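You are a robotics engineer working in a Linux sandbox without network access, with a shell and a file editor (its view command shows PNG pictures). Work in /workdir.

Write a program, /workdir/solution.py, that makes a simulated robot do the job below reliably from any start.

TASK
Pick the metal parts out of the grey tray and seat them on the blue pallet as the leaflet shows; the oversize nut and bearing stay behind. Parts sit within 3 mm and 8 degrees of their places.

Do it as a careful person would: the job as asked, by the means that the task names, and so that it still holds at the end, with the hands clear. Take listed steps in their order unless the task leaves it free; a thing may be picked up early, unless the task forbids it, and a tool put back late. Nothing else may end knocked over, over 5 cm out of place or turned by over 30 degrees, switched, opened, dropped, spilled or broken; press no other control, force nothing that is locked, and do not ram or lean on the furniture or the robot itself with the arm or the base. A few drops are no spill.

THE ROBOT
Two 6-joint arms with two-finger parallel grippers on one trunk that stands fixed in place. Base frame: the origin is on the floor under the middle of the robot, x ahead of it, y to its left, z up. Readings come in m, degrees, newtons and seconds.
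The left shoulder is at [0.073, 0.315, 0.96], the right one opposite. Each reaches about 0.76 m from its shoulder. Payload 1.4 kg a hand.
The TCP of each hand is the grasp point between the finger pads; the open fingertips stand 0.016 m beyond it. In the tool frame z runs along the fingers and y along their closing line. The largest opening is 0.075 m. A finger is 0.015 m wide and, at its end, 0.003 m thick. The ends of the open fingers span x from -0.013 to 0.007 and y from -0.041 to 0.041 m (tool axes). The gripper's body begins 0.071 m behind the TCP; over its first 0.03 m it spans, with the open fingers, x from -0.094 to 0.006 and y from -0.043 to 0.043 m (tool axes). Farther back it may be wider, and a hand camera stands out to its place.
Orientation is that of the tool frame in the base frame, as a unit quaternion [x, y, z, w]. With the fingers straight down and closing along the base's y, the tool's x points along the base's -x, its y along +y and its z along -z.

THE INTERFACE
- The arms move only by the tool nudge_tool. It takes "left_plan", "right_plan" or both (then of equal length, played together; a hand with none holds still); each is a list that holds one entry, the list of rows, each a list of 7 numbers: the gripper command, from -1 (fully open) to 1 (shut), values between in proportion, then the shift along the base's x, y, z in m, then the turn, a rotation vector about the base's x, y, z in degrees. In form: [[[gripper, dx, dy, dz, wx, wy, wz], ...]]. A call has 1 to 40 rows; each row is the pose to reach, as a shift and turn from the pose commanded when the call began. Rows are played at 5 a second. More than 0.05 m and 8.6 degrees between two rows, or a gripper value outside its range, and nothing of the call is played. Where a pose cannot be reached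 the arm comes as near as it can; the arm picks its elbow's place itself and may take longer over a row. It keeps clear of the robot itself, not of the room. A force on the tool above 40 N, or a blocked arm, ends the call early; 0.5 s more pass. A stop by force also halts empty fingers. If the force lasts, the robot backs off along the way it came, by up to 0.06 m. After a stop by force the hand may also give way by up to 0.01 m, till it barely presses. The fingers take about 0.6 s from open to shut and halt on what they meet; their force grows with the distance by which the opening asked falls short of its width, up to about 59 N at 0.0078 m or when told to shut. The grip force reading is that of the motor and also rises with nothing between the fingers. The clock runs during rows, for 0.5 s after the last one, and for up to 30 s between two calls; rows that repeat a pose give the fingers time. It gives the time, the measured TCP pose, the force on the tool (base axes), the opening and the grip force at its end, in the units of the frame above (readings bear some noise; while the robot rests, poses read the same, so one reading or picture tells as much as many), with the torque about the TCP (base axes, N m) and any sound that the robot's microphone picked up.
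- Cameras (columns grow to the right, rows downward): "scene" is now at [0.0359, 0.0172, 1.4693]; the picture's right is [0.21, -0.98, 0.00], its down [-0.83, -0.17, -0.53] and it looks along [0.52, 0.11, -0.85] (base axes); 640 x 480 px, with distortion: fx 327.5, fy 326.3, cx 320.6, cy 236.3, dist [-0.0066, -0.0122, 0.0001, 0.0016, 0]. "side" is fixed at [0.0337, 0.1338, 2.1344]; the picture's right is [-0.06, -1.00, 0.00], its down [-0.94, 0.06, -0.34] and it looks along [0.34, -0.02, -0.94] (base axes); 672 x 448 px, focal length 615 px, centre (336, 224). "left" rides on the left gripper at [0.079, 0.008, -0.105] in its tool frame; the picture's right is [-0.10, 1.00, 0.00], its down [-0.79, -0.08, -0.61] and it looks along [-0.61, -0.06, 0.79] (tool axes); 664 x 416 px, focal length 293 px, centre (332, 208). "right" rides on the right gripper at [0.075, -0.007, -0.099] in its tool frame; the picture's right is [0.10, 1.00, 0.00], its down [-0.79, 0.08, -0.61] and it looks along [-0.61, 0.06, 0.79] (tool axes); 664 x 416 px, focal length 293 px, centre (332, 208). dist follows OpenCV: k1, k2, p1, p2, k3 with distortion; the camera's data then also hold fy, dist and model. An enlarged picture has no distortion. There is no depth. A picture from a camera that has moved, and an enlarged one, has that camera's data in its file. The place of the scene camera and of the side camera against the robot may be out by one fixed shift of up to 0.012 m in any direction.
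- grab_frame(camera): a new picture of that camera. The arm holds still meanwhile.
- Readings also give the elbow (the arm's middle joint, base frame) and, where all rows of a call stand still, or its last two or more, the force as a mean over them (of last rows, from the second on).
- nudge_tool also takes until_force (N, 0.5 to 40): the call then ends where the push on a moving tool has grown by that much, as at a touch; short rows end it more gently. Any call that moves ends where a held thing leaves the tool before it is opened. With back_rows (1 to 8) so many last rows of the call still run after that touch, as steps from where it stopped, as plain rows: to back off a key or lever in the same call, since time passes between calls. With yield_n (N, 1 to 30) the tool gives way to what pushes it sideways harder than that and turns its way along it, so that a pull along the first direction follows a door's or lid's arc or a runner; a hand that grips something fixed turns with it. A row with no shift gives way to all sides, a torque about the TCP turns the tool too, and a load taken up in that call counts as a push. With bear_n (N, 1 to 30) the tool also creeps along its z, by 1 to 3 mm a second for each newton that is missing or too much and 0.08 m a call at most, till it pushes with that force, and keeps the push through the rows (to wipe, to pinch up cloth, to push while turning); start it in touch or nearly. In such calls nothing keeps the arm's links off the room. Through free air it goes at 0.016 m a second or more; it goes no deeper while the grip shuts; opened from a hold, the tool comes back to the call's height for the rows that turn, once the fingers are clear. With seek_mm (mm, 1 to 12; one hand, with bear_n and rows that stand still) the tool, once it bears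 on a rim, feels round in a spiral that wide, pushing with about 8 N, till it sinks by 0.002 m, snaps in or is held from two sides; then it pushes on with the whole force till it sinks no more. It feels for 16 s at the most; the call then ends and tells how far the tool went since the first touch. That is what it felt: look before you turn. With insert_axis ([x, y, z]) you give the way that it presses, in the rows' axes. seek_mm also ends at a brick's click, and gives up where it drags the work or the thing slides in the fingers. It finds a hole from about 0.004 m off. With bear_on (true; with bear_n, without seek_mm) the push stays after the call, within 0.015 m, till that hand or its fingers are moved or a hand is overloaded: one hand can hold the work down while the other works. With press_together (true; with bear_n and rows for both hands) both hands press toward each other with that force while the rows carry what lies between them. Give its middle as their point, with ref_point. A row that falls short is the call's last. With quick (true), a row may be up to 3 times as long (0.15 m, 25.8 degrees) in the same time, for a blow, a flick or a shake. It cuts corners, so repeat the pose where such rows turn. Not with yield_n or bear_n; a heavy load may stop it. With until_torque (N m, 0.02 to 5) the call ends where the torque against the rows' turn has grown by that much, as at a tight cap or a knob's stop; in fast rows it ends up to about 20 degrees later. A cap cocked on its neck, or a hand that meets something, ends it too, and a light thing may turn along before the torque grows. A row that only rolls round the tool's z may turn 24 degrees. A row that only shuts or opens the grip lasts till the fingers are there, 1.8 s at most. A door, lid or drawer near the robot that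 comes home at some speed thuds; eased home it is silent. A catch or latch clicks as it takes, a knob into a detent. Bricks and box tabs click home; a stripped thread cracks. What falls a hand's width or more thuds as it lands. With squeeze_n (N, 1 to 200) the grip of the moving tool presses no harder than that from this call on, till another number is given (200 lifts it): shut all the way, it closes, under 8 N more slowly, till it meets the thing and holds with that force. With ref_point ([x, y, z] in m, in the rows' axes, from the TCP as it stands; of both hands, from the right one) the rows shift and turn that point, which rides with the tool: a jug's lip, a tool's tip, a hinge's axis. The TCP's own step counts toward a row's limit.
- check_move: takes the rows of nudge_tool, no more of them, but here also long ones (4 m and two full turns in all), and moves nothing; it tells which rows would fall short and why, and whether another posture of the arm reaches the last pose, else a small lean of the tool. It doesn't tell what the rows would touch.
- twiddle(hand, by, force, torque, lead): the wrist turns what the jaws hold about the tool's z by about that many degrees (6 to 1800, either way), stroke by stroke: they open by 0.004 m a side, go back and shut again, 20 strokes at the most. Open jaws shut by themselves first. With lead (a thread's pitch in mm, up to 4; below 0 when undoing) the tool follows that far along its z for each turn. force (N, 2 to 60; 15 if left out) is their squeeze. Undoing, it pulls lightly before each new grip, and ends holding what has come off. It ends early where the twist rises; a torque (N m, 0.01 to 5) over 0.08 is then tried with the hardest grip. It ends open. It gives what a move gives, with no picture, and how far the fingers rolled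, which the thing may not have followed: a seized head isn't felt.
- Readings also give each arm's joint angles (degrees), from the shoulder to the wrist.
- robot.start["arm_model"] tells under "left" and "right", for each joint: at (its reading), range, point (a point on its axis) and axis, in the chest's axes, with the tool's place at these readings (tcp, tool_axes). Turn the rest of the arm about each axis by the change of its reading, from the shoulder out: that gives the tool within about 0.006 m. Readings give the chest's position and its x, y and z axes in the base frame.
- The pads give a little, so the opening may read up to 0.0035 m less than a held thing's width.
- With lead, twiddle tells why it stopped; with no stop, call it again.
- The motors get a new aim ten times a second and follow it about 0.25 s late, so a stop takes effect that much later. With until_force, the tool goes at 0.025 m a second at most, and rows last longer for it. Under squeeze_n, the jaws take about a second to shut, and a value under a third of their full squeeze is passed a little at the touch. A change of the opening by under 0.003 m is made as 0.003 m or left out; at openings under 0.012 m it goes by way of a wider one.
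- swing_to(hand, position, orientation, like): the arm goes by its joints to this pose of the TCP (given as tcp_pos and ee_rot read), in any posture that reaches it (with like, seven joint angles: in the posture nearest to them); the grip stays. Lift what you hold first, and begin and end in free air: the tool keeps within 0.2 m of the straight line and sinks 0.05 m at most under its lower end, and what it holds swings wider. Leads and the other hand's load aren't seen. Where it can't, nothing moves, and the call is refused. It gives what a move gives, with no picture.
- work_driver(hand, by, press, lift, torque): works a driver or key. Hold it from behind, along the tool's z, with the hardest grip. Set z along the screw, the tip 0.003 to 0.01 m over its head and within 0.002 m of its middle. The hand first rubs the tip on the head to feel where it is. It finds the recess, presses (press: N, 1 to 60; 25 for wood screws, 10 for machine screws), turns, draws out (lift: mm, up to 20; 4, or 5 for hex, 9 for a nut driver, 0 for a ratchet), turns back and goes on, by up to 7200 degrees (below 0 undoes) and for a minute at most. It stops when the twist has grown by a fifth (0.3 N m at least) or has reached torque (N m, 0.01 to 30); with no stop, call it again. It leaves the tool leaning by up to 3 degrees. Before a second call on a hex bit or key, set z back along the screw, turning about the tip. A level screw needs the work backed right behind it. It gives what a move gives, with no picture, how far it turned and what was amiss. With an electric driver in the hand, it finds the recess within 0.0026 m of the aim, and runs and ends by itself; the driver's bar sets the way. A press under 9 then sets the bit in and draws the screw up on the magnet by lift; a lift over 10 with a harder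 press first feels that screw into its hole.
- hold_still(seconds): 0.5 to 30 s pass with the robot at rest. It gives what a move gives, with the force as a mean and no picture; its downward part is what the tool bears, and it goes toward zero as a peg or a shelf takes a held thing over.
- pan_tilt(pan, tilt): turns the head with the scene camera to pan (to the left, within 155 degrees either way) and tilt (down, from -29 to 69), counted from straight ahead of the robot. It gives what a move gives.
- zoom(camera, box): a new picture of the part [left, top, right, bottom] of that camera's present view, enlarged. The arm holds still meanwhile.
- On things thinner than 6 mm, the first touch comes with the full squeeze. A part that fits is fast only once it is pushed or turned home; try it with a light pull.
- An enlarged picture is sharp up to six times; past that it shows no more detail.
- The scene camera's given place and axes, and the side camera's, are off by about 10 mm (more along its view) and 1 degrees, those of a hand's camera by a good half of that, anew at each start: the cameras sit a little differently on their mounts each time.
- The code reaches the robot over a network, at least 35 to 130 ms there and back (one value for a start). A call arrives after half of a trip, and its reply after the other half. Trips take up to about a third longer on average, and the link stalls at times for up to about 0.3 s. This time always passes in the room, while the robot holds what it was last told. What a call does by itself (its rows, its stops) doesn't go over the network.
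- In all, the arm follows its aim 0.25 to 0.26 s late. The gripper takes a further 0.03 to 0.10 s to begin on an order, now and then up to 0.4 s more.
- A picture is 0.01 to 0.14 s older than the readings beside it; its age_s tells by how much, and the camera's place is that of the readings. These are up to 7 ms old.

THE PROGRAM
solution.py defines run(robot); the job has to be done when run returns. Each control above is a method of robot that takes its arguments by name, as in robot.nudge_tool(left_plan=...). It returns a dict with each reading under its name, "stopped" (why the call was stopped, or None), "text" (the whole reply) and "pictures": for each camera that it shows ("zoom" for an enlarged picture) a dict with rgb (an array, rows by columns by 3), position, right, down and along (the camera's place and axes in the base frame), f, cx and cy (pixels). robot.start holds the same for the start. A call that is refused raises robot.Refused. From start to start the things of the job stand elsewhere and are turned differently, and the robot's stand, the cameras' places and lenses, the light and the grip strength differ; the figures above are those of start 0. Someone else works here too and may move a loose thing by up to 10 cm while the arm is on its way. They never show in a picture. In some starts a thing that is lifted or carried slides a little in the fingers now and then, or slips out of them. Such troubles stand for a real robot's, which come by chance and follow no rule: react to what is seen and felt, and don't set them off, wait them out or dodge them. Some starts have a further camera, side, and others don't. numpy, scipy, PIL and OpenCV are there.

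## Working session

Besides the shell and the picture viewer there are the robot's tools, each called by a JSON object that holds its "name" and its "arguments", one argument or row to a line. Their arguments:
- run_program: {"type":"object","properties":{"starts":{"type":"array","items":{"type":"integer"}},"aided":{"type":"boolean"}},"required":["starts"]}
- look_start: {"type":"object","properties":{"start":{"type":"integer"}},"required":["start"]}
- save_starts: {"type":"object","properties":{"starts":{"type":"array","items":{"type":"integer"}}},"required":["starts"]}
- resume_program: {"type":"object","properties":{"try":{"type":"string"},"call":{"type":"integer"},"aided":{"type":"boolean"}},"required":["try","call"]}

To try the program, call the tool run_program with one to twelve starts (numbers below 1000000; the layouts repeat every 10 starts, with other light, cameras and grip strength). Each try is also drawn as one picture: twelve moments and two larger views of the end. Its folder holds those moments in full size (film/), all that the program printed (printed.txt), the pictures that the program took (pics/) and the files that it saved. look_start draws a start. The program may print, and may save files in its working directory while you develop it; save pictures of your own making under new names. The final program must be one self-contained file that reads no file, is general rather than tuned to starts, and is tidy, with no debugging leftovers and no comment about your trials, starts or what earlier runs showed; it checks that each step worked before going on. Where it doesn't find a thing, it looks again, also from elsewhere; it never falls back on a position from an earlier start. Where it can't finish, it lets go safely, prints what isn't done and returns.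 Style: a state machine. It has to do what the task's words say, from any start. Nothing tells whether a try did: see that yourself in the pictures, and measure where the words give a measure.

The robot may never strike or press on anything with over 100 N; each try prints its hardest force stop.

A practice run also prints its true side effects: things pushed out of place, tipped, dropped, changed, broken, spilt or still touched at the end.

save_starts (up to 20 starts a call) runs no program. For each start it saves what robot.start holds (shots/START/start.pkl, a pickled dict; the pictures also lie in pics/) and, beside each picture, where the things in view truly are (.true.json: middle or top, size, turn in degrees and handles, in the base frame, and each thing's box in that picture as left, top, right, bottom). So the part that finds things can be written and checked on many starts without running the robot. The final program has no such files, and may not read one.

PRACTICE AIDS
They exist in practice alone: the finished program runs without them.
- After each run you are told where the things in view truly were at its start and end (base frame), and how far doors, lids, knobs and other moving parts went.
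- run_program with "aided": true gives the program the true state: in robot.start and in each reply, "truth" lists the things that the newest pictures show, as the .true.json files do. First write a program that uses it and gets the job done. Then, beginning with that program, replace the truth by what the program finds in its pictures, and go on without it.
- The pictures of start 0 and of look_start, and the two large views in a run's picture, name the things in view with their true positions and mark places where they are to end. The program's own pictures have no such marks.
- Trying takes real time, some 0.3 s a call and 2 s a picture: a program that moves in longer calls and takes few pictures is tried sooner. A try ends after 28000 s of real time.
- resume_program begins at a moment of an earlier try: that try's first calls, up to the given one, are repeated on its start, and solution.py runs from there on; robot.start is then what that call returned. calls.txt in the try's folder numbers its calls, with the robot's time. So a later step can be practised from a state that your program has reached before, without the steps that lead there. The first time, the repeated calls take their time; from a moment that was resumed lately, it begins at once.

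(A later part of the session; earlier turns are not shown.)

```bash
cd /workdir/dev; cat kin.py vis.py
```

```text
"""Seats the drive kit's parts from the grey tray on the blue pallet, in the leaflet's order.

A state machine (class Job) surveys the table with the head camera, plans one move, carries it out under the hand
cameras and surveys again. Lengths are in metres and angles in radians; poses are 4 x 4 matrices.
"""
import collections
import functools
import itertools
import math

import cv2
import numpy as np
from scipy.optimize import least_squares
from scipy.spatial import cKDTree
from scipy.spatial.transform import Rotation

# ---------------------------------------------------------------- geometry

MM, DEG = 0.001, math.pi / 180
X, Y, Z = np.eye(3)


def rot(vectors):
    """Rotation matrices of rotation vectors."""
    vectors = np.asarray(vectors, float)
    if vectors.ndim == 1:
        return cv2.Rodrigues(vectors)[0]
    return Rotation.from_rotvec(vectors.reshape(-1, 3)).as_matrix().reshape(vectors.shape + (3,))


def rotvec(matrix):
    return Rotation.from_matrix(matrix).as_rotvec()


def about(axis, angles):
    return rot(np.multiply.outer(angles, axis))


def pose(matrix=np.eye(3), shift=(0, 0, 0)):
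    out = np.zeros(np.broadcast_shapes(np.shape(matrix)[:-2], np.shape(shift)[:-1]) + (4, 4))
    out[..., :3, :3], out[..., :3, 3], out[..., 3, 3] = matrix, shift, 1
    return out


def inv(frame):
    back = np.swapaxes(frame[..., :3, :3], -1, -2)
    return pose(back, -(back @ frame[..., :3, 3:])[..., 0])


def apply(frame, points):
    """Points of a frame (or of each of many frames) in the frame outside it."""
    shift = frame[:3, 3] if frame.ndim == 2 else frame[..., None, :3, 3]
    return np.asarray(points, float) @ np.swapaxes(frame[..., :3, :3], -1, -2) + shift


def raised(frame, height):
    return pose(shift=np.multiply.outer(height, Z)) @ frame


def turned(frame, matrix):
    """The frame turned about its own origin, by a rotation given in the outer axes."""
    return pose(matrix @ frame[..., :3, :3], frame[..., :3, 3])


def moved(frame, step):
    return frame @ pose(rot(step[..., 3:]), step[..., :3])


def step_between(frame, other):
    change = inv(frame) @ other
    return np.concatenate([change[..., :3, 3], rotvec(change[..., :3, :3])], -1)


def unit(vector):
    vector = np.asarray(vector, float)
    return vector / (np.linalg.norm(vector, axis=-1, keepdims=True) + 1e-12)


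def length(vector):
    return np.linalg.norm(vector, axis=-1)


def onto(vector, other):
    """The shortest rotation that takes one direction onto another."""
    axis = np.cross(vector, other)
    return rot(unit(axis) * math.atan2(length(axis), np.dot(vector, other)))


def levelled(frame, up=Z):
    """The frame tipped so that its direction up points straight up."""
    return turned(frame, onto(frame[:3, :3] @ up, Z))


def wrap(angle, period=2 * math.pi):
    return (angle + period / 2) % period - period / 2


def span(reach, step):
    """Values from -reach to reach, with zero among them."""
    return np.arange(-int(reach / step + 0.01), int(reach / step + 0.01) + 1) * step


def grid(*axes):
    return np.stack(np.meshgrid(*axes, indexing="ij"), -1).reshape(-1, len(axes))


def corners(half_sizes):
    return grid(*[[-half, half] for half in half_sizes])


# ---------------------------------------------------------------- kinematics

SIDE = {"left": -1.0, "right": 1.0}
DOWN = np.diag([-1.0, 1.0, -1.0])
UPPER, FORE, FORE_SKEW = 0.264, math.hypot(0.245, 0.06), math.atan2(0.06, 0.245)
WRIST, HAND, CRANK = 0.074, 0.1663, 0.044
LOW = np.array([-148, -88, 2, -88, 2, -118]) * DEG
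HIGH = np.array([173, 118, 175, 88, 178, 118]) * DEG


def shoulder(hand):
    return np.array([0.06, -0.3 * SIDE[hand], 0.96])


def links(hand, q):
    """The frames of the six joints and of the tool, for joint angles."""
    s, frames, frame = SIDE[hand], [], pose(shift=shoulder(hand))
    axes = (s * Z, Y, Y, Y, -s * X, -s * Z)
    steps = (0 * X, 0.02 * X, UPPER * Z, [0.245, 0, 0.06], -WRIST * Z, 0 * X)
    for axis, step, turn in zip(axes, steps, np.moveaxis(q - np.array([0, 0, 90, 90, 90, 0]) * DEG, -1, 0)):
        frame = frame @ pose(about(axis, turn), step)
        frames.append(frame)
    return frames + [frame @ pose(DOWN, [-CRANK, 0, -HAND])]


def forward(hand, q):
    return links(hand, q)[-1]


def inverse(hand, tools):
    """Joint angles (elbow up) for tool poses; not a number beyond the arm's length."""
    s, axes = SIDE[hand], tools[..., :3, :3]
    x, y, z = np.moveaxis(tools[..., :3, 3] + axes @ [-CRANK, 0, -HAND] - shoulder(hand), -1, 0)
    yaw = np.arctan2(y, x)
    cos, sin = np.cos(yaw)[..., None], np.sin(yaw)[..., None]
    outward, across = cos * axes[..., 0, :] + sin * axes[..., 1, :], cos * axes[..., 1, :] - sin * axes[..., 0, :]
    roll = -np.arcsin(np.clip(across[..., 2], -1, 1))
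    pitch = np.arctan2(-outward[..., 2], -axes[..., 2, 2])
    spin = np.arctan2(across[..., 0], across[..., 1])
    reach, height = np.hypot(x, y) - 0.02 + WRIST * np.sin(pitch), z + WRIST * np.cos(pitch)
    bend = (reach ** 2 + height ** 2 - UPPER ** 2 - FORE ** 2) / (2 * UPPER * FORE)
    bend = np.arccos(np.where(np.abs(bend) <= 1, bend, np.nan))
    lean = np.arctan2(reach, height) - np.arctan2(FORE * np.sin(bend), UPPER + FORE * np.cos(bend))
    elbow = bend + FORE_SKEW
    return np.stack([s * yaw, lean, elbow, pitch - lean - elbow + math.pi, math.pi / 2 + s * roll, s * spin], -1)


def tool_turn(yaw, pitch):
    """Fingers down, leaning by pitch toward the direction yaw, closing line level."""
    return about(Z, yaw) @ about(-Y, pitch) @ DOWN

# ---------------------------------------------------------------- pictures

GAMMA = 2.2
ANY, BRIGHT_IN, DARK_IN, BLUE_IN, BLUE_OUT = range(5)


class View:
    """One picture with its lens, the camera's pose, and a test for what the camera's own hand hides."""

    def __init__(self, picture):
        self.rgb = np.ascontiguousarray(picture["rgb"][:, :, :3]).astype(np.float32) / 255
        self.focal = np.array([picture["f"], picture.get("fy", picture["f"])], float)
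        self.centre = np.array([picture["cx"], picture["cy"]], float)
        self.size = np.array(self.rgb.shape[1::-1])
        axes = np.array([picture["right"], picture["down"], picture["along"]], float).T
        self.frame = pose(Rotation.from_matrix(axes).as_matrix(), picture["position"])
        if picture.get("dist") is not None:
            lens = np.array([[self.focal[0], 0, self.centre[0]], [0, self.focal[1], self.centre[1]], [0, 0, 1]])
            self.rgb = cv2.undistort(self.rgb, lens, np.array(picture["dist"], float))
        self.blurred = {}
        self.hides = lambda points: np.zeros(len(points), bool)

    def smooth(self, sigma):
        if sigma not in self.blurred:
            self.blurred[sigma] = cv2.GaussianBlur(self.rgb ** GAMMA, (0, 0), sigma)
        return self.blurred[sigma]

    def inside(self, points):
        return (points - self.frame[:3, 3]) @ self.frame[:3, :3]

    def pixels(self, points):
        points = self.inside(points)
        return points[..., :2] / np.maximum(points[..., 2:], 1e-3) * self.focal + self.centre

    def scale(self, points):
        """Pixels per metre at these points."""
        return self.focal[0] / np.maximum(self.inside(points)[..., 2], 0.02)

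    def rays(self, pixels):
        flat = (np.asarray(pixels, float) - self.centre) / self.focal
        return np.concatenate([flat, np.ones_like(flat[..., :1])], -1)

    def on_plane(self, pixels, height):
        """Where the pixels' rays meet the level plane at that height."""
        rays = self.rays(pixels) @ self.frame[:3, :3].T
        return self.frame[:3, 3] + rays * (height - self.frame[2, 3]) / np.minimum(rays[..., 2:], -1e-3)

    def holds(self, pixels, margin=0.0):
        return ((pixels >= margin) & (pixels <= self.size - 1 - margin)).all(-1)

    def sample(self, pixels, sigma=0.7):
        pixels = np.asarray(pixels, np.float32)
        return cv2.remap(self.smooth(sigma), pixels[..., 0], pixels[..., 1], cv2.INTER_LINEAR,
                         borderMode=cv2.BORDER_REPLICATE)

    def silhouette(self, points, margin=0.0):
        """A mask of what the points' convex hull covers, widened by a margin (m)."""
        mask = np.zeros(self.rgb.shape[:2], np.uint8)
        outline = cv2.convexHull(np.round(np.clip(self.pixels(points), -4000, 4000) * 8).astype(np.int32))
        cv2.fillConvexPoly(mask, outline, 1, cv2.LINE_8, 3)
        if margin:
            cv2.polylines(mask, [outline], True, 1, 2 * round(margin * self.scale(points.mean(0))) + 1, cv2.LINE_8, 3)
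        return mask.astype(bool)


class Edges:
    """Sample points on a model's edges, each with the edge's run, its outer side and its look."""

    def __init__(self):
        self.groups = []

    def add(self, points, along, out, look, seen=True, weight=1.0):
        n = len(points)
        self.groups.append([np.broadcast_to(v, shape) for v, shape in (
            (points, (n, 3)), (along, (n, 3)), (out, (n, 3)), (look, n), (seen, n), (weight, n))])

    def done(self):
        self.points, self.along, self.out, self.look, self.seen, self.weight = (
            np.concatenate(column) for column in zip(*self.groups))
        return self


def circle(radius, count):
    turn = (np.arange(count) + 0.5) * 2 * math.pi / count
    out = np.stack([np.cos(turn), np.sin(turn), 0 * turn], 1)
    return radius * out, out


def polygon(vertices, spacing, margin):
    """Points along a counter-clockwise polygon, clear of its corners, and their outward normals."""
    points, outs = [], []
    vertices = np.c_[vertices, np.zeros(len(vertices))]
    for a, b, count in zip(vertices, np.roll(vertices, -1, 0), spacing):
        run = unit(b - a)
        points.append(np.linspace(a + margin * run, b - margin * run, count))
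        outs.append(np.tile(np.cross(run, Z), (count, 1)))
    return np.vstack(points), np.vstack(outs)


def rectangle(long, wide, counts, margin):
    return polygon(np.array([[1, -1], [1, 1], [-1, 1], [-1, -1]]) * [long / 2, wide / 2],
                   [counts[1], counts[0]] * 2, margin)


def hexagon(flats, count, margin):
    turn = np.arange(6) * math.pi / 3
    return polygon(np.c_[np.cos(turn), np.sin(turn)] * flats / math.sqrt(3), [count] * 6, margin)


def stadium(long, wide, count):
    arc, out = circle(wide / 2, 2 * count)
    arc = arc + np.sign(out[:, :1]) * X * (long - wide) / 2
    run = np.linspace(-1, 1, count)[:, None] * X * (long - wide) / 2
    return (np.vstack([arc, run + Y * wide / 2, run - Y * wide / 2]),
            np.vstack([out, np.tile(Y, (count, 1)), np.tile(-Y, (count, 1))]))


def flanks(eye, radius, low, high, count):
    """The two outlines of an upright cylinder, seen from eye."""
    spread = math.acos(min(1.0, radius / max(math.hypot(eye[0], eye[1]), 1e-6)))
    turn = math.atan2(eye[1], eye[0]) + np.repeat([spread, -spread], count)
    out = np.stack([np.cos(turn), np.sin(turn), 0 * turn], 1)
    return radius * out + np.tile(np.linspace(low, high, count), 2)[:, None] * Z, out


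def facing(points, normals, eye):
    return (unit(eye - points) * unit(normals)).sum(-1)


def behind_cylinder(points, eye, base, radius, height):
    """Which points an upright cylinder hides from eye."""
    start, run = points - base, eye - points
    rise = np.where(np.abs(run[:, 2]) < 1e-9, 1e-9, run[:, 2])
    ends = np.clip(np.sort(np.stack([-start[:, 2] / rise, (height - start[:, 2]) / rise]), 0), 0, 1)
    step = np.clip(-(start[:, :2] * run[:, :2]).sum(1) / ((run[:, :2] ** 2).sum(1) + 1e-12), *ends)
    return (ends[1] > ends[0]) & (np.linalg.norm(start[:, :2] + step[:, None] * run[:, :2], axis=1) < radius)


def response(change, look):
    """How strongly a colour change, from the inner to the outer side, has the expected look."""
    light = change.mean(-1)
    blue = change[..., 2] - change[..., 0]
    look = look.reshape(look.shape + (1,) * (light.ndim - 1))
    return np.select([look == ANY, look == BRIGHT_IN, look == DARK_IN, look == BLUE_IN],
                     [np.sqrt((change ** 2).mean(-1)), -light, light, -0.7 * blue], 0.7 * blue)


def projected(view, frame, edges):
    """The edge points in the room and in the picture, and their outward normals in the picture."""
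    points = apply(frame, edges.points)
    pixels = view.pixels(points)
    run = unit(view.pixels(points + 1e-4 * edges.along @ frame[:3, :3].T) - pixels)
    normals = run[:, ::-1] * [1, -1]
    outward = view.pixels(points + 1e-4 * edges.out @ frame[:3, :3].T) - pixels
    return points, pixels, normals * np.where((normals * outward).sum(1) < 0, -1, 1)[:, None]


def edges_in_sight(model, view, frame):
    edges = model.edges(apply(inv(frame), view.frame[:3, 3]))
    points = apply(frame, edges.points)
    edges.seen = edges.seen & (view.inside(points)[:, 2] > 0.03) & ~view.hides(points)
    return edges


def find_edges(view, frame, edges, reach):
    """Searches across each model edge, by reach (m), for the picture's edge."""
    points, pixels, normals = projected(view, frame, edges)
    index = np.flatnonzero(edges.seen & view.holds(pixels, 4))
    if not len(index):
        return index, np.zeros((0, 2)), np.zeros((0, 2)), np.zeros(0)
    pixels, normals = pixels[index], normals[index]
    extent = np.clip(reach * view.scale(points[index]), 1.8, 40)
    half = int(np.ceil(extent.max())) + 2
    steps = np.arange(-half, half + 1.0)
    line = pixels[:, None] + steps[:, None] * normals[:, None]
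    side = (normals[:, ::-1] * [1.2, -1.2])[:, None]
    profile = sum(view.sample(line + k * side) for k in (-1, 0, 1)) / 3
    levels = profile.mean(1, keepdims=True) + 0.004
    boost = np.where(edges.look[index, None, None] == ANY, (levels.max(-1, keepdims=True) / levels) ** (1 - 1 / GAMMA), 1)
    power = response((profile[:, 2:] - profile[:, :-2]) * boost, edges.look[index])
    steps = steps[2:-2]
    middle = power[:, 1:-1]
    peak = (middle >= power[:, :-2]) & (middle >= power[:, 2:]) & (middle > 0)
    peak &= (np.abs(steps) <= extent[:, None]) & view.holds(line[:, 2:-2], 1)
    level = cv2.blur(profile.max(-1), (5, 1))[:, 2:-2]
    contrast = np.maximum(middle, 0) / (GAMMA * (level + 0.004) ** (1 - 1 / GAMMA))
    merit = peak * np.sqrt(contrast) * np.exp(-0.7 * (steps / extent[:, None]) ** 2)
    best, rows = merit.argmax(1), np.arange(len(index))
    before, top, after = (power[rows, best + k] for k in range(3))
    offset = steps[best] + np.clip(0.5 * (after - before) / np.maximum(2 * top - before - after, 1e-6), -0.5, 0.5)
    strength = np.clip((contrast[rows, best] - 0.015) / 0.06, 0, 1) * (merit[rows, best] > 0)
    return index, pixels + offset[:, None] * normals, normals, strength


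class Fit:
    """A fitted pose, the share and the count of its edge points that were found, and its covariance."""

    def __init__(self, frame, share=0.0, count=0, covariance=None):
        self.frame, self.share, self.count, self.covariance = frame, share, count, covariance


def fit_edges(model, view, frame, covariance, reaches, prior=None):
    """Moves a model's pose until its edges lie on those of the picture, searching ever less far (reaches, mm).

    covariance: how far the pose may lie from the prior, along and about the model's axes.
    """
    prior = frame if prior is None else prior
    stiffness = np.linalg.inv(covariance)
    result = Fit(frame)
    for reach in np.array(reaches) * MM:
        edges = edges_in_sight(model, view, frame)
        index, pixels, normals, strength = find_edges(view, frame, edges, reach)
        if (strength > 0).sum() < 6:
            return Fit(frame)
        points, weight, targets = edges.points[index], edges.weight[index], view.rays(pixels)[:, :2]
        for _ in range(4):
            inside = view.inside(apply(frame, points))
            depth = inside[:, 2]
            flat = inside[:, :2] / depth[:, None]
            miss = ((flat - targets) * normals).sum(1) * depth
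            pull = np.c_[normals, -(normals * flat).sum(1)] @ view.frame[:3, :3].T @ frame[:3, :3]
            rows = np.c_[pull, np.cross(points, pull)]
            noise = np.hypot(0.5 * depth / view.focal[0], 0.12 * MM)
            width = np.maximum(noise * 1.5, reach * 0.3)
            trust = strength * weight / (1 + (miss / width) ** 2) ** 2 / np.maximum(noise, reach * 0.2) ** 2 / 3
            information = rows.T @ (rows * trust[:, None]) + stiffness
            slope = rows.T @ (trust * miss) + stiffness @ step_between(prior, frame)
            frame = moved(frame, -np.linalg.solve(information, slope))
        good = strength * (np.abs(miss) < 2.5 * noise)
        result = Fit(frame, (good * weight).sum() / weight.sum(), good.sum(), np.linalg.inv(information))
    return result


def rank(model, view, frames, blur):
    """Scores many poses, all like the middle one, by the contrast across the model's edges, blurred by blur (m)."""
    frame = frames[len(frames) // 2]
    edges = edges_in_sight(model, view, frame)
    index = np.flatnonzero(edges.seen)
    index = index[::max(1, len(index) // 150)]
    if not len(index):
        return np.zeros(len(frames))
    normals = projected(view, frame, edges)[2][index]
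    sigma = max(0.7, round(2 * blur * view.scale(frame[:3, 3])) / 2)
    pixels = np.clip(view.pixels(apply(frames, edges.points[index])), -100, 2000)
    inner, outer = (view.sample(pixels + k * sigma * normals, sigma) ** (1 / GAMMA) for k in (-1, 1))
    contrast = response((outer - inner).transpose(1, 0, 2), edges.look[index]).T
    return (np.tanh(np.maximum(contrast, 0) / 0.15) * view.holds(pixels) * edges.weight[index]).mean(1)


def distinct(frames, scores, count, apart, radius):
    """The best poses that differ by more than apart, judged at the origin and at radius from it."""
    marks = apply(frames, radius * np.array([0 * X, X, Z]))
    scores, chosen = scores.copy(), []
    while len(chosen) < count and scores.max() > 0:
        best = scores.argmax()
        chosen.append(frames[best])
        scores[length(marks - marks[best]).max(1) < apart] = 0
    return chosen


def search(model, view, frame, centre, reach, step, turns=(0.0,), count=1):
    """The likeliest poses of a thing shifted over its ground and turned about centre."""
    shifts = pose(shift=grid(span(reach, step), span(reach, step), [0]) + centre)
    frames = [shifts @ pose(rot(turn * Z)) @ pose(shift=-centre) @ frame for turn in turns]
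    scores = [rank(model, view, group, step / 2) for group in frames]
    return distinct(np.concatenate(frames), np.concatenate(scores), count, 2.2 * step, 0.02)


def spread(up, slide, sink, turn, tip):
    """The covariance of a pose: across and along the direction up (in its own frame), about it and off it."""
    upward = np.outer(up, up)
    covariance = np.zeros((6, 6))
    covariance[:3, :3] = slide ** 2 * (np.eye(3) - upward) + sink ** 2 * upward
    covariance[3:, 3:] = tip ** 2 * (np.eye(3) - upward) + turn ** 2 * upward
    return covariance
```

```bash
cd /workdir/dev; cat shapes.py pallet.py
```

```text
# ---------------------------------------------------------------- the parts' shapes

MARCH = np.cumsum(np.linspace(0.3, 3.2, 34)) * MM


class Solid:
    """A part in its own frame: z is up when it is seated, the origin is the middle of its foot."""

    def unhidden(self, edges, eye):
        index = np.flatnonzero(edges.seen)
        points = edges.points[index]
        ray = points[:, None] + unit(eye - points)[:, None] * MARCH[:, None]
        edges.seen = edges.seen.copy()
        edges.seen[index] = ~self.contains(ray).any(1)
        return edges


class Turned(Solid):
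    """A solid of revolution; profile is its section (radius, height in mm), counter-clockwise."""

    def __init__(self, profile, marks=(), plain=(), count=40):
        self.profile = np.array(profile, float) * MM
        self.marks, self.plain, self.count = marks, plain, count
        self.radius, self.height = self.profile.max(0)
        rings = [circle(radius, 16)[0] + height * Z for radius, height in self.profile]
        self.hull, self.pieces = np.vstack(rings), [np.vstack(pair) for pair in zip(rings, rings[1:])]
        section = np.zeros((int(self.height * 1e4) + 3, int(self.radius * 1e4) + 3), np.uint8)
        cv2.fillPoly(section, [np.round(self.profile * 1e4).astype(np.int32) + [0, 1]], 1)
        self.section = cv2.erode(section, np.ones((3, 3), np.uint8)).astype(bool)

    def contains(self, points):
        rows = np.clip(points[..., 2] * 1e4 + 1.5, 0, self.section.shape[0] - 1).astype(int)
        columns = np.minimum(np.hypot(points[..., 0], points[..., 1]) * 1e4 + 0.5, self.section.shape[1] - 1)
        return self.section[rows, columns.astype(int)]

    def edges(self, eye):
        edges = Edges()
        runs = np.roll(self.profile, -1, 0) - self.profile
        _, out = circle(1, self.count)
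        along = np.cross(Z, out)
        for i, (radius, height) in enumerate(self.profile):
            if radius > 0 and i not in self.plain:
                points = radius * out + height * Z
                faces = [facing(points, run[1] * out - run[0] * Z, eye) for run in (runs[i - 1], runs[i])]
                widths = [face * np.linalg.norm(run) for face, run in zip(faces, (runs[i - 1], runs[i]))]
                outline = faces[0] * faces[1] < 0
                edges.add(points, along, out, ANY, (outline & (np.maximum(*faces) > 0.08))
                          | (np.minimum(*widths) > 0.35 * MM), np.where(outline, 1.0, 0.6))
            if abs(runs[i][0]) < 1e-7 and runs[i][1] > 4 * MM:
                points, side = flanks(eye, radius, height + MM, height + runs[i][1] - MM, int(runs[i][1] / MM / 1.5))
                edges.add(points, Z, side, ANY, math.hypot(eye[0], eye[1]) > 2 * radius)
        for radius, height, look in self.marks:
            edges.add((radius * out + height * Z) * MM, along, out, look, True, 1.5)
        return self.unhidden(edges.done(), eye)

    def gleam(self, eye, up):
        """For one that lies on its side: the points that mirror the room above, and points just outside its outline."""
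        inner, outer = [], []
        _, out = circle(1, 36)
        for (radius, low), (other, high) in zip(self.profile, self.profile[1:]):
            if radius == other and high > low + 0.5 * MM:
                toward = unit(eye - (low + high) / 2 * Z)
                shows = out[(out @ toward > 0.3) & (2 * (out @ toward) * (out @ up) - toward @ up > 0.25)]
                heights = np.linspace(low, high, int((high - low) / MM / 2) + 2)[:, None, None] * Z
                inner.append((radius * shows + heights).reshape(-1, 3))
                outer.append(flanks(eye, radius + 1.5 * MM, low, high, len(heights))[0])
        return np.vstack(inner), np.vstack(outer)


class Key(Solid):
    def __init__(self, *sizes):
        self.length, self.width, self.height, self.chamfer = np.array(sizes) * MM
        self.radius = self.length / 2
        self.hull = np.vstack([stadium(self.length, self.width, 6)[0] + z * Z for z in (0, self.height)])
        self.pieces = [self.hull]

    def contains(self, points):
        beyond = np.maximum(np.abs(points[..., 0]) - (self.length - self.width) / 2, 0)
        depth = self.width / 2 - np.hypot(beyond, points[..., 1])
        level = self.height / 2 - np.abs(points[..., 2] - self.height / 2)
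        return (np.minimum(depth, level) > 1e-4) & (depth + level > self.chamfer + 1e-4)

    def edges(self, eye):
        edges = Edges()
        rim, out = stadium(self.length, self.width, 18)
        along, c = np.cross(Z, out), self.chamfer
        for up, level in ((Z, self.height * Z), (-Z, 0 * Z)):
            flat, wall = facing(rim + level, up, eye), facing(rim + level, out, eye)
            edges.add(rim + level - c * out, along, out, ANY, flat > 0.08)
            edges.add(rim + level - c * up, along, out, ANY, (wall > 0.08) & (flat < 0.08))
        for end in (-1, 1):
            middle = end * X * (self.length - self.width) / 2
            points, side = flanks(eye - middle, self.width / 2, 2 * MM, self.height - 2 * MM, 6)
            edges.add(points + middle, Z, side, ANY, side[:, 0] * end > 0)
        return self.unhidden(edges.done(), eye)


class Nut(Solid):
    def __init__(self, flats, height, face, slope, mouth, bore):
        self.flats, self.height, self.face, self.mouth, self.bore = np.array([flats, height, face, mouth, bore]) * MM
        self.slope = slope
        self.radius = self.flats / math.sqrt(3)
        self.normals = circle(1, 6)[1]
        self.hull = np.vstack([hexagon(self.flats, 2, 0)[0] + z * Z for z in (0, self.height)])
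        self.pieces = [self.hull]

    def contains(self, points):
        radius = np.hypot(points[..., 0], points[..., 1])
        level = self.height / 2 - np.abs(points[..., 2] - self.height / 2) - 1e-4
        cut = np.maximum(np.maximum((radius - self.face) * self.slope, self.mouth - radius), 0)
        return ((points @ self.normals.T).max(-1) < self.flats / 2 - 1e-4) & (radius > self.bore) & (level > cut)

    def edges(self, eye):
        edges = Edges()
        rim, out = hexagon(self.flats, 9, 0.8 * MM)
        drop = np.maximum(np.linalg.norm(rim, axis=1, keepdims=True) - self.face, 0) * self.slope
        mouth, radial = circle(self.mouth, 32)
        for up, level in ((Z, self.height * Z), (-Z, 0 * Z)):
            edges.add(rim + level - drop * up, np.cross(Z, out), out, ANY)
            edges.add(mouth + level, np.cross(Z, radial), radial, ANY, (eye - level) @ up > 0, 0.6)
        for turn in np.arange(6) * math.pi / 3:
            side = rot(turn * Z) @ X
            points = side * self.radius + np.linspace(2.5 * MM, self.height - 2.5 * MM, 6)[:, None] * Z
            walls = [facing(points, rot(k * math.pi / 6 * Z) @ side, eye) for k in (-1, 1)]
            edges.add(points, Z, side, ANY, np.maximum(*walls) > 0.1, np.where(walls[0] * walls[1] < 0, 1.0, 0.4))
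        return self.unhidden(edges.done(), eye)


def ring(bore, radius, height, inner, outer):
    """The section of a ring with these chamfers."""
    return [(bore + inner, 0), (radius - outer, 0), (radius, outer), (radius, height - outer), (radius - outer, height),
            (bore + inner, height), (bore, height - inner), (bore, inner)]


def leaning(degrees):
    """What points up in a part that lies on its side, its top end raised by this angle."""
    return about(-Y, degrees * DEG) @ X


class Kind:
    """A sort of part.

    count: how many of it the kit has. rests: the directions in it that can point up when it lies still.
    sides: how many turns about its axis look alike (0 for a round part). hue: its green over its red, None for steel.
    holds: for each way to take it, the closing line's turn from its y (degrees), the width between the pads and the
    fingertips' height over its foot (mm).
    """

    def __init__(self, name, count, shape, rests, sides=0, hue=None, holds=()):
        self.name, self.count, self.shape, self.rests = name, count, shape, rests
        self.sides, self.hue, self.holds = sides, hue, holds
        self.middle = shape.height / 2 * Z
        self.turns = pose(about(Z, np.linspace(0, 2 * math.pi, sides or 24, endpoint=False)))

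    def resting(self, up, yaws, places):
        """Its poses when it rests this way round, its middle over these points of the ground."""
        frames = pose(about(Z, yaws) @ (onto(up, Z) if up[2] > -0.99 else DOWN))
        return pose(shift=places + ((self.middle - self.shape.hull) @ up).max() * Z) @ frames @ pose(shift=-self.middle)


KINDS = {kind.name: kind for kind in (
    Kind("screw", 2, Turned([(0, 0), (5, 0), (6, 1), (6, 45), (9, 45), (9, 56), (8, 57), (5.4, 57), (5.4, 51), (0, 51)],
                            plain=(3, 7, 8)), [leaning(3.8)], holds=[(0, 18, 44)]),
    Kind("bush", 2, Turned([(8.3, 0), (14.7, 0), (15, 0.3), (15, 2.8), (14.7, 3.1), (11, 3.1), (11, 24.8), (10.8, 25),
                            (8.2, 25), (8, 24.8), (8, 0.3)]), [Z], hue=0.57, holds=[(0, 22, 9)]),
    Kind("collar", 2, Turned(ring(10, 16, 14, 0.8, 0.75)), [Z], hue=0.88, holds=[(0, 32, 4)]),
    Kind("pulley", 1, Turned([(5, 0), (19, 0), (19, 1), (17, 1), (17, 14), (19, 14), (19, 15), (11.2, 15), (11.2, 25.5),
                              (10.7, 26), (5.65, 26), (5, 25.35)], plain=(3, 4)), [Z], holds=[(0, 22, 17)]),
    Kind("bearing", 1, Turned(ring(10, 23.5, 14, 0.85, 1), marks=[(13.95, 14, BLUE_IN), (19.95, 14, BLUE_OUT)]), [Z],
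         hue=0.36, holds=[(0, 47, 6.5)]),
    Kind("nut", 2, Nut(24, 13, 10.7, 0.5, 7.9, 7), [Z], 6, holds=[(0, 24, 6)]),
    Kind("key", 2, Key(56, 20, 12, 0.6), [Z], 2, holds=[(0, 20, 5), (90, 56, 5)]),
    Kind("oversize nut", 1, Nut(32, 18, 14.8, 0.53, 10.9, 9.6), [Z], 6),
    Kind("oversize bearing", 1, Turned(ring(15, 27.5, 13, 1, 1), marks=[(19, 13, BRIGHT_IN), (24, 13, DARK_IN)]), [Z]))}


class Part:
    """A part with its pose; ground is what it lies loose on, sunk how deep it stands in a pocket."""

    def __init__(self, kind, frame, ground=None, sunk=0.0):
        self.kind, self.frame, self.ground, self.sunk = kind, frame, ground, sunk
        self.handled = False

    @property
    def middle(self):
        return apply(self.frame, self.kind.middle)

    @property
    def up(self):
        return self.frame[2, :3]

    def edges(self, eye):
        """Its edges; its walls mirror the ground, so their outlines count for little."""
        edges = self.kind.shape.edges(eye)
        if self.sunk:
            edges.seen = edges.seen & (edges.points[:, 2] > self.sunk)
        if self.ground or self.sunk:
            heights = edges.points @ self.up
            faint = (heights < heights.min() + 1.6 * MM) | (np.abs(edges.along @ self.up) > 0.9)
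            edges.weight = edges.weight * np.where(faint, 0.3, 1.0)
        return edges

    def cover(self, view, margin=0.0):
        return np.any([view.silhouette(apply(self.frame, piece), margin) for piece in self.kind.shape.pieces], 0)

# ---------------------------------------------------------------- the pallet and the tray

class Seat:
    """A place on the pallet: a pin (radius, height) or a pocket (outline, depth), in the pallet's frame."""

    def __init__(self, kind, x, y, pin=None, pocket=None):
        self.kind, self.pin, self.pocket = KINDS[kind], pin, pocket
        self.middle = np.array([x, y, 0]) * MM
        self.frame = pose(shift=self.middle - (pocket[1] if pocket else 0) * Z)
        self.entry = pin[1] if pin else pocket[1]
        self.filled = False


def leaflet_seats():
    """The seats in the order of the leaflet's steps."""
    hole, ring = (circle(6.5 * MM, 20), 18 * MM), (circle(24 * MM, 48), 5 * MM)
    six, slot = (hexagon(25 * MM, 4, 2 * MM), 5 * MM), (rectangle(57 * MM, 21 * MM, (12, 5), 3 * MM), 4 * MM)
    return [Seat("screw", -96, 54, pocket=hole), Seat("screw", -40, 54, pocket=hole),
            Seat("bush", 30, 54, pin=(7.5 * MM, 16 * MM)), Seat("bush", 92, 54, pin=(7.5 * MM, 16 * MM)),
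            Seat("collar", -96, 0, pin=(9.5 * MM, 12 * MM)), Seat("collar", -40, 0, pin=(9.5 * MM, 12 * MM)),
            Seat("pulley", 26, 0, pin=(4.6 * MM, 18 * MM)), Seat("bearing", 92, 2, pocket=ring),
            Seat("nut", -98, -54, pocket=six), Seat("nut", -46, -54, pocket=six),
            Seat("key", 18, -54, pocket=slot), Seat("key", 88, -54, pocket=slot)]


class Pallet:
    """Origin in the middle of the top face, x along the long side, the label toward -y."""

    LENGTH, WIDTH, HEIGHT = 0.26, 0.172, 0.025

    def __init__(self):
        self.seats = leaflet_seats()
        self.frame = self.view = None
        self.box = corners([self.LENGTH / 2, self.WIDTH / 2, self.HEIGHT / 2]) - self.HEIGHT / 2 * Z

    def part_in(self, seat):
        return Part(seat.kind, self.frame @ seat.frame, sunk=-seat.frame[2, 3])

    def seated(self):
        return [self.part_in(seat) for seat in self.seats if seat.filled]

    def features(self):
        """Outlines, in the room, of all that belongs on the blue face: label, pins, holes and seated parts."""
        yield apply(self.frame, corners([55 * MM, 5.5 * MM, 0]) - 78 * MM * Y)
        for seat in self.seats:
            if seat.filled:
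                yield apply(self.frame @ seat.frame, seat.kind.shape.hull)
            elif seat.pin or seat.entry > 10 * MM:
                radius, height = seat.pin or (8 * MM, 0)
                yield apply(self.frame, seat.middle + np.vstack([circle(radius, 12)[0] + z * Z for z in (0, height)]))

    def posts(self):
        """What stands on the pallet, as upright cylinders: foot, radius, height."""
        for seat in self.seats:
            shape = seat.kind.shape
            if seat.filled and isinstance(shape, Key):
                for x in (-18, 0, 18):
                    yield seat.frame[:3, 3] + x * MM * X, shape.width / 2, shape.height
            elif seat.filled:
                yield seat.frame[:3, 3], shape.radius, shape.height
            elif seat.pin:
                yield (seat.middle, *seat.pin)

    def edges(self, eye):
        edges = Edges()
        rim, out = rectangle(self.LENGTH, self.WIDTH, (40, 26), 8 * MM)
        top = facing(rim, out + Z, eye)[:, None] < 0
        edges.add(rim - 0.9 * MM * np.where(top, out, Z), np.cross(Z, out), out, BLUE_IN, facing(rim, out, eye) < 0)
        rim, out = rectangle(110 * MM, 11 * MM, (20, 3), 2 * MM)
        edges.add(rim - 78 * MM * Y, np.cross(Z, out), out, BLUE_OUT)
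        for seat in self.seats:
            if not seat.filled:
                (self.pin_edges if seat.pin else self.pocket_edges)(edges, seat, eye)
        edges.done()
        for foot, radius, height in self.posts():
            own = np.linalg.norm(edges.points[:, :2] - foot[:2], axis=1) < radius + 0.1 * MM
            edges.seen = edges.seen & (own | ~behind_cylinder(edges.points, eye, foot, radius + MM, height + MM))
        return edges

    @staticmethod
    def pin_edges(edges, seat, eye):
        (radius, height), chamfer = seat.pin, 2 * MM
        rim, out = circle(radius, 24)
        rim, along = rim + seat.middle, np.cross(Z, out)
        wall, cone = facing(rim, out, eye), facing(rim + height * Z, out + Z, eye)
        edges.add(rim, along, out, BLUE_OUT, wall > 0.1)
        edges.add(rim + (height - chamfer) * Z, along, out, BLUE_OUT, (wall < 0) & (cone > 0.05))
        edges.add(rim + height * Z - chamfer * out, along, out, BLUE_OUT, cone < -0.05)
        points, side = flanks(eye - seat.middle, radius, 2 * MM, height - 3 * MM, 5)
        edges.add(points + seat.middle, Z, side, BLUE_OUT, np.linalg.norm((eye - seat.middle)[:2]) > 0.05)

    @staticmethod
    def pocket_edges(edges, seat, eye):
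        (rim, out), depth = seat.pocket
        rim, along, deep = rim + seat.middle, np.cross(Z, out), depth > 10 * MM
        wall = facing(rim, -out, eye) > 0.3
        edges.add(rim - 1.4 * MM * Z, along, out, DARK_IN, wall | (deep & (facing(rim, Z - out, eye) > 0.1)), 0.7)
        if not deep:
            edges.add(rim - depth * Z, along, out, BRIGHT_IN, wall, 0.5)


class Tray:
    """Origin in the middle of the rim's top, y along the long side."""

    OUTER, INNER, FOAM = (0.298, 0.398), (0.2701, 0.3681), (0.2633, 0.3621)
    HEIGHT, DEPTH = 0.117, 0.053

    def __init__(self):
        self.frame = self.view = None
        self.box = corners([*np.divide(self.OUTER, 2), self.HEIGHT / 2]) - self.HEIGHT / 2 * Z

    def edges(self, eye):
        edges = Edges()
        rim, out = rectangle(*self.OUTER, (30, 40), 15 * MM)
        edges.add(rim, np.cross(Z, out), out, ANY, facing(rim, out, eye) < 0)
        rim, out = rectangle(*self.INNER, (36, 48), 10 * MM)
        edges.add(rim, np.cross(Z, out), out, DARK_IN)
        rim, out = rectangle(6.9 * MM, 17.8 * MM, (2, 4), 2 * MM)
        for middle in corners([0.1426, 0.127, 0])[::2]:
            edges.add(rim + middle, np.cross(Z, out), out, ANY)
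        return edges.done()

    def outline(self, sizes, depth=0.0, margin=0.0):
        return apply(self.frame, corners([sizes[0] / 2 + margin, sizes[1] / 2 + margin, 0]) - depth * Z)
```

```bash
cd /workdir/dev; cat arm.py
```

```text
# ---------------------------------------------------------------- the arms

TIP = np.array([0.005, 0.0, 0.016])
FULL_OPENING = 0.075
PARK = np.array([-52, 2, 92, 80, 90, 0]) * DEG
FRICTION = np.array([0.27, 0.55, 0.38, 0.3, 0.3, 0.25]) * DEG
PLAY = np.array([0.05, 0.1, 0.1, 0.1, 0.1, 0.1]) * DEG
ERROR_SPREAD = np.repeat([0.04, 0.02, 0.025, 0.02, 0.012], [6, 4, 3, 2, 3])


def finger_back(z):
    """The tool's x of a finger's slanted edge at the tool's z."""
    return np.interp(z, [-0.054, -0.04, -0.019, 0.016], [-0.094, -0.054, -0.03, -0.005])


def finger_thickness(z):
    return np.interp(z, [-0.049, -0.011, 0.016], [0.022, 0.007, 0.003])


def loads(q):
    """Stand-ins for gravity's torque on the joints."""
    _, lean, elbow, bend, roll, _ = np.moveaxis(q, -1, 0)
    upper, fore, pitch = np.sin(lean), np.sin(lean + elbow - FORE_SKEW), lean + elbow + bend - math.pi
    hand, none = -np.sin(pitch) * np.sin(roll), 0 * lean
    return np.stack([none, upper + 0.8 * fore + 0.25 * hand - 1.3, fore + 0.3 * hand - 0.95, hand,
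                     np.cos(roll) * np.cos(pitch), none], -1)


def eased(count):
    part = np.arange(1, count + 1) / count
    return part * part * (3 - 2 * part) if count > 3 else part


def enlarged(link, camera, lens, points, most):
    """A picture of that camera, enlarged round these points as far as they allow; lens is a whole view of it."""
    if points is not None:
        pixels = np.clip(lens.pixels(points), 0, lens.size)
        half = lens.size / 2 * max(1 / most, (np.ptp(pixels, axis=0) / lens.size).max())
        if half[0] < 0.45 * lens.size[0]:
            middle = np.clip((pixels.min(0) + pixels.max(0)) / 2, half, lens.size - half)
            box = np.r_[middle - half, middle + half].round(1).tolist()
            return View(link.call("zoom", camera=camera, box=box)["pictures"]["zoom"])
    return View(link.call("grab_frame", camera=camera)["pictures"][camera])


class Arm:
    """One arm: its readings, what is known of their errors, its camera and its motion."""

    def __init__(self, link, hand):
        self.link, self.hand = link, hand
        self.read(link.robot.start)
        self.command, self.way, self.grip, self.unsure = self.q, np.zeros(6), -1.0, False
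        self.lens = View(link.robot.start["pictures"][hand])
        self.mount = inv(forward(hand, self.q)) @ self.lens.frame
        self.sightings = []
        self.adopt(np.zeros(len(ERROR_SPREAD)))

    def read(self, reply):
        q = np.radians(np.delete(reply[self.hand + "_joint angles"], 2))
        places = forward(self.hand, q + np.r_[np.zeros((1, 6)), 1e-5 * np.eye(6)])[:, :3, 3]
        slope, miss = (places[1:] - places[0]).T / 1e-5, reply[self.hand + "_tcp_pos"] - places[0]
        self.q = q + slope.T @ np.linalg.solve(slope @ slope.T + 0.02 * np.eye(3), miss)
        self.opening = reply[self.hand + "_gripper_width"]

    def adopt(self, errors):
        """Takes on these errors: the joints' offsets and sag, the base's shift and tilt, and the hand's twist."""
        self.errors, foot = errors, shoulder(self.hand)
        self.base = pose(rot([*errors[13:15], 0]), foot + errors[10:13]) @ pose(shift=-foot)
        self.twist = pose(rot(errors[15:]), TIP) @ pose(shift=-TIP)

    def drift(self, q):
        return self.errors[:6] + np.r_[0, self.errors[6:10], 0] * loads(q)

    def tool(self, q=None):
        """Where the tool truly is at these readings."""
        q = self.q if q is None else q
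        return self.base @ forward(self.hand, q + self.drift(q)) @ self.twist

    def solve(self, tools, margin=0.03):
        """The readings at which the tool truly has these poses; not a number where it cannot."""
        true = inverse(self.hand, inv(self.base) @ tools @ inv(self.twist))
        q = true - self.drift(true - self.drift(true))
        fine = ((q > LOW + margin) & (q < HIGH - margin)).all(-1) & (q[..., 2] > FORE_SKEW + 0.14 + 3 * margin)
        return np.where(fine[..., None], q, np.nan)

    def learn(self, known, view, fit):
        """Refits the arm's errors to all its sightings of things whose poses are known."""
        lever = np.eye(6)
        lever[:3, 3:] = np.cross(np.eye(3), apply(inv(fit.frame), self.tool()[:3, 3]))
        noise = 4 * fit.covariance + lever @ np.diag([0.0007 ** 2] * 3 + [0.003 ** 2] * 3) @ lever.T
        self.sightings.append((self.q, self.mount @ inv(view.frame) @ fit.frame, known,
                               np.linalg.inv(np.linalg.cholesky(noise))))
        qs, seen, knowns, weights = (np.array(column) for column in zip(*self.sightings))

        def misses(errors):
            self.adopt(errors)
            steps = step_between(self.tool(qs) @ seen, knowns)
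            return np.r_[(weights @ steps[..., None]).ravel(), errors / ERROR_SPREAD]

        self.adopt(least_squares(misses, self.errors, x_scale=0.01, loss="soft_l1", f_scale=3).x)

    def look(self, points=None, most=6.0):
        """A picture of the hand's camera: all of it, or enlarged round these points."""
        tool, opening = self.tool(), self.opening
        self.lens.frame = tool @ self.mount
        view = enlarged(self.link, self.hand, self.lens, points, most)
        view.frame, view.hides = self.lens.frame, lambda places: self.hides(apply(inv(tool), places), opening)
        return view

    def hides(self, points, opening):
        """Which points, given in the tool's frame, the fingers or the gripper's body hide from the camera."""
        eye, half, margin = self.mount[:3, 3], opening / 2, 1.2 * MM
        run = points - eye

        def crossing(axis, level):
            part = (level - eye[axis]) / np.where(np.abs(run[..., axis]) < 1e-9, 1e-9, run[..., axis])
            return (part > 0) & (part < 1), np.moveaxis(eye + part[..., None] * run, -1, 0)

        met, (x, y, z) = crossing(0, 0.007)
        hidden = met & (z < TIP[2] + margin) & (np.abs(y) > half - margin) & (np.abs(y) < half + finger_thickness(z) + margin)
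        hidden |= met & (z < -0.055)
        for side in (-1, 1):
            met, (x, y, z) = crossing(1, side * (half - 0.4 * MM))
            hidden |= met & (z < TIP[2] + margin) & (x < 0.007 + margin) & (x > finger_back(z) - margin)
        return hidden

    def send(self, commands, **options):
        """Plays joint commands as rows of tool poses; tells whether all were played."""
        steps, last = [], self.command
        for q in commands:
            gap = step_between(forward(self.hand, last), forward(self.hand, q))
            count = int(max(length(gap[:3]) / 0.044, length(gap[3:]) / 0.135)) + 1
            steps += list(np.linspace(last, q, count + 1)[1:])
            last = q
        for first in range(0, len(steps), 40):
            origin, tools = forward(self.hand, self.command), forward(self.hand, np.array(steps[first:first + 40]))
            rows = np.c_[[self.grip] * len(tools), tools[:, :3, 3] - origin[:3, 3],
                         np.degrees(rotvec(tools[:, :3, :3] @ origin[:3, :3].T))]
            if self.link.call("nudge_tool", **{self.hand + "_plan": [rows.tolist()]}, **options)["stopped"]:
                self.command, self.way, self.unsure = self.q, np.zeros(6), True
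                return False
            self.command = steps[first:first + 40][-1]
        return True

    def follow(self, path):
        """Moves through joint readings, leading each joint by its friction; tells whether it was not stopped."""
        commands, last = [], self.q
        for q in path:
            moving = np.abs(q - last) > PLAY
            self.way, last = np.where(moving, np.sign(q - last), self.way), np.where(moving, q, last)
            commands.append(q + self.way * FRICTION)
        return self.send(commands)

    def recentre(self):
        """Rocks the joints ever less until friction holds nothing back: the readings then show what is commanded."""
        swings = np.outer(np.linspace(3.5, 0, 12) * (-1) ** np.arange(12), FRICTION * [1, 1, -1, 1, 1, 1])
        if self.send(self.command + swings):
            self.command, self.way, self.unsure = self.q, np.zeros(6), False

    def swing(self, *stops, pace=0.035):
        """Moves by the joints through these readings, easing in and out; pace is the tool's step per row."""
        stops = np.array([self.q, *stops])
        tools = forward(self.hand, stops)
        gaps = step_between(tools[:-1], tools[1:])
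        rows = np.max([length(gaps[:, :3]), length(gaps[:, 3:]) / 3.2, np.abs(np.diff(stops, axis=0)).max(1) / 3.7], 0)
        rows = np.cumsum(np.r_[0, rows / pace + 1e-3])
        marks = eased(int(rows[-1] * 1.2) + 2) * rows[-1]
        if not self.follow(np.array([np.interp(marks, rows, column) for column in stops.T]).T):
            return False
        miss = step_between(tools[-1], forward(self.hand, self.q))
        if self.unsure or length(miss[:3]) > 14 * MM or length(miss[3:]) > 3 * DEG:
            if DEBUG: log('RECENTRE', miss * np.repeat([1e3, 1 / DEG], 3))
            self.recentre()
            return self.follow(np.linspace(self.q, stops[-1], 4)[1:])
        return True

    def glide(self, *tools, pace=0.012):
        """Moves the tool in straight lines through these poses; tells whether it could."""
        path, last = [], self.tool()
        for tool in tools:
            gap = step_between(last, tool)
            parts = eased(int(max(length(gap[:3]), length(gap[3:]) / 5) / pace) + 2)
            path.append(self.solve(moved(last, np.outer(parts, gap)), 0.0))
            last = tool
        path = np.concatenate(path)
        return not np.isnan(path[-1, 0]) and self.follow(path[~np.isnan(path[:, 0])])

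    def alight(self, tool, rise, across, along):
        """Comes down on a pose from rise above it, anew while it misses by more than across or, in height, along.

        Gives the pose that it aimed at in the end, or None if something is in the way.
        """
        aim = tool
        for attempt in range(5):
            if not self.glide(raised(aim, 0.01 if attempt else rise), aim):
                return None
            miss = (self.tool() - tool)[:3, 3]
            if DEBUG: log('miss', miss * 1e3)
            if length(miss) > 9 * MM:
                return None
            if length(miss[:2]) < across and abs(miss[2]) < along:
                break
            aim = pose(shift=-0.45 * miss) @ aim
        return aim

    def aim_opening(self, opening):
        """Sets the opening that the next rows ask for."""
        self.grip = float(np.clip(1 - 2 * opening / FULL_OPENING, -1, 1))

    def aimed_opening(self):
        return (1 - self.grip) / 2 * FULL_OPENING

    def set_opening(self, opening, **options):
        self.aim_opening(opening)
        return self.send([self.command] * 2, **options)

    def find_fingertips(self):
        """Places the camera on the tool by the open fingertips: the tops of what darkens when the fingers open."""
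        self.set_opening(0.01)
        shut = self.look(apply(self.tool(), TIP + corners([0.012, 0.05, 0.012])))
        self.set_opening(FULL_OPENING)
        opened = self.look(apply(self.tool(), TIP + corners([0.012, 0.05, 0.012])))
        before, after = (view.smooth(1.0).sum(-1) for view in (shut, opened))
        before = before * np.median(after[:40] / (before[:40] + 1e-4))
        dark = cv2.morphologyEx((after < 0.55 * before).astype(np.uint8), cv2.MORPH_OPEN, np.ones((3, 3), np.uint8))
        count, labels, stats, _ = cv2.connectedComponentsWithStats(dark)
        if count < 3:
            return False
        pixels = []
        for label in 1 + np.argsort(-stats[1:, cv2.CC_STAT_AREA])[:2]:
            rows, columns = np.nonzero(labels == label)
            pixels.append([columns[rows <= rows.min() + opened.focal[0] / 130].mean(), rows.min() - 0.5])
        rays = unit(opened.rays(sorted(pixels))) @ self.mount[:3, :3].T
        tips = TIP + np.outer([-1, 1], Y) * (self.opening / 2 + 1.5 * MM)
        across = np.eye(3) - rays[:, :, None] * rays[:, None, :]
        place = np.linalg.solve(across.sum(0), (across @ tips[:, :, None]).sum(0))[:, 0]
        if length(across[0] @ (tips[0] - place)) > 1.5 * MM or length(place - self.mount[:3, 3]) > 0.035:
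            return False
        self.mount = pose(self.mount[:3, :3], place)
        return True


class Head:
    """The scene camera; trim is the turn that levels it."""

    def __init__(self, link):
        self.link, self.trim = link, np.eye(4)
        self.whole, self.closeups = None, []

    def turn(self, pan, tilt):
        self.link.call("pan_tilt", pan=pan, tilt=tilt)
        self.whole = None

    def level(self, frame):
        """Turns the picture of the room about the camera until that frame stands upright; gives the frame."""
        before = self.whole.frame
        self.whole.frame = turned(before, onto(frame[:3, 2], Z))
        self.trim = self.trim @ inv(before) @ self.whole.frame
        return self.whole.frame @ inv(before) @ frame

    def look(self, points=None, most=6.0):
        view = enlarged(self.link, "scene", self.whole, points, most)
        view.frame = view.frame @ self.trim
        if points is None:
            self.whole, self.closeups = view, []
        return view

    def closeup(self, centre, radius=0.045):
        """The sharpest picture round a point, taken anew unless one since the last whole picture shows it."""
        points = centre + corners([radius, radius, 0.01])
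        for view in self.closeups:
            if view.holds(view.pixels(points)).all():
                return view
        self.closeups.append(self.look(points))
        return self.closeups[-1]


class Link:
    """The robot's calls, with the arms' readings kept up to date."""

    def __init__(self, robot):
        self.robot = robot
        self.arms = [Arm(self, hand) for hand in SIDE]
        self.head = Head(self)

    def call(self, name, **arguments):
        reply = getattr(self.robot, name)(**arguments)
        if "left_tcp_pos" in reply:
            for arm in self.arms:
                arm.read(reply)
        return reply
```

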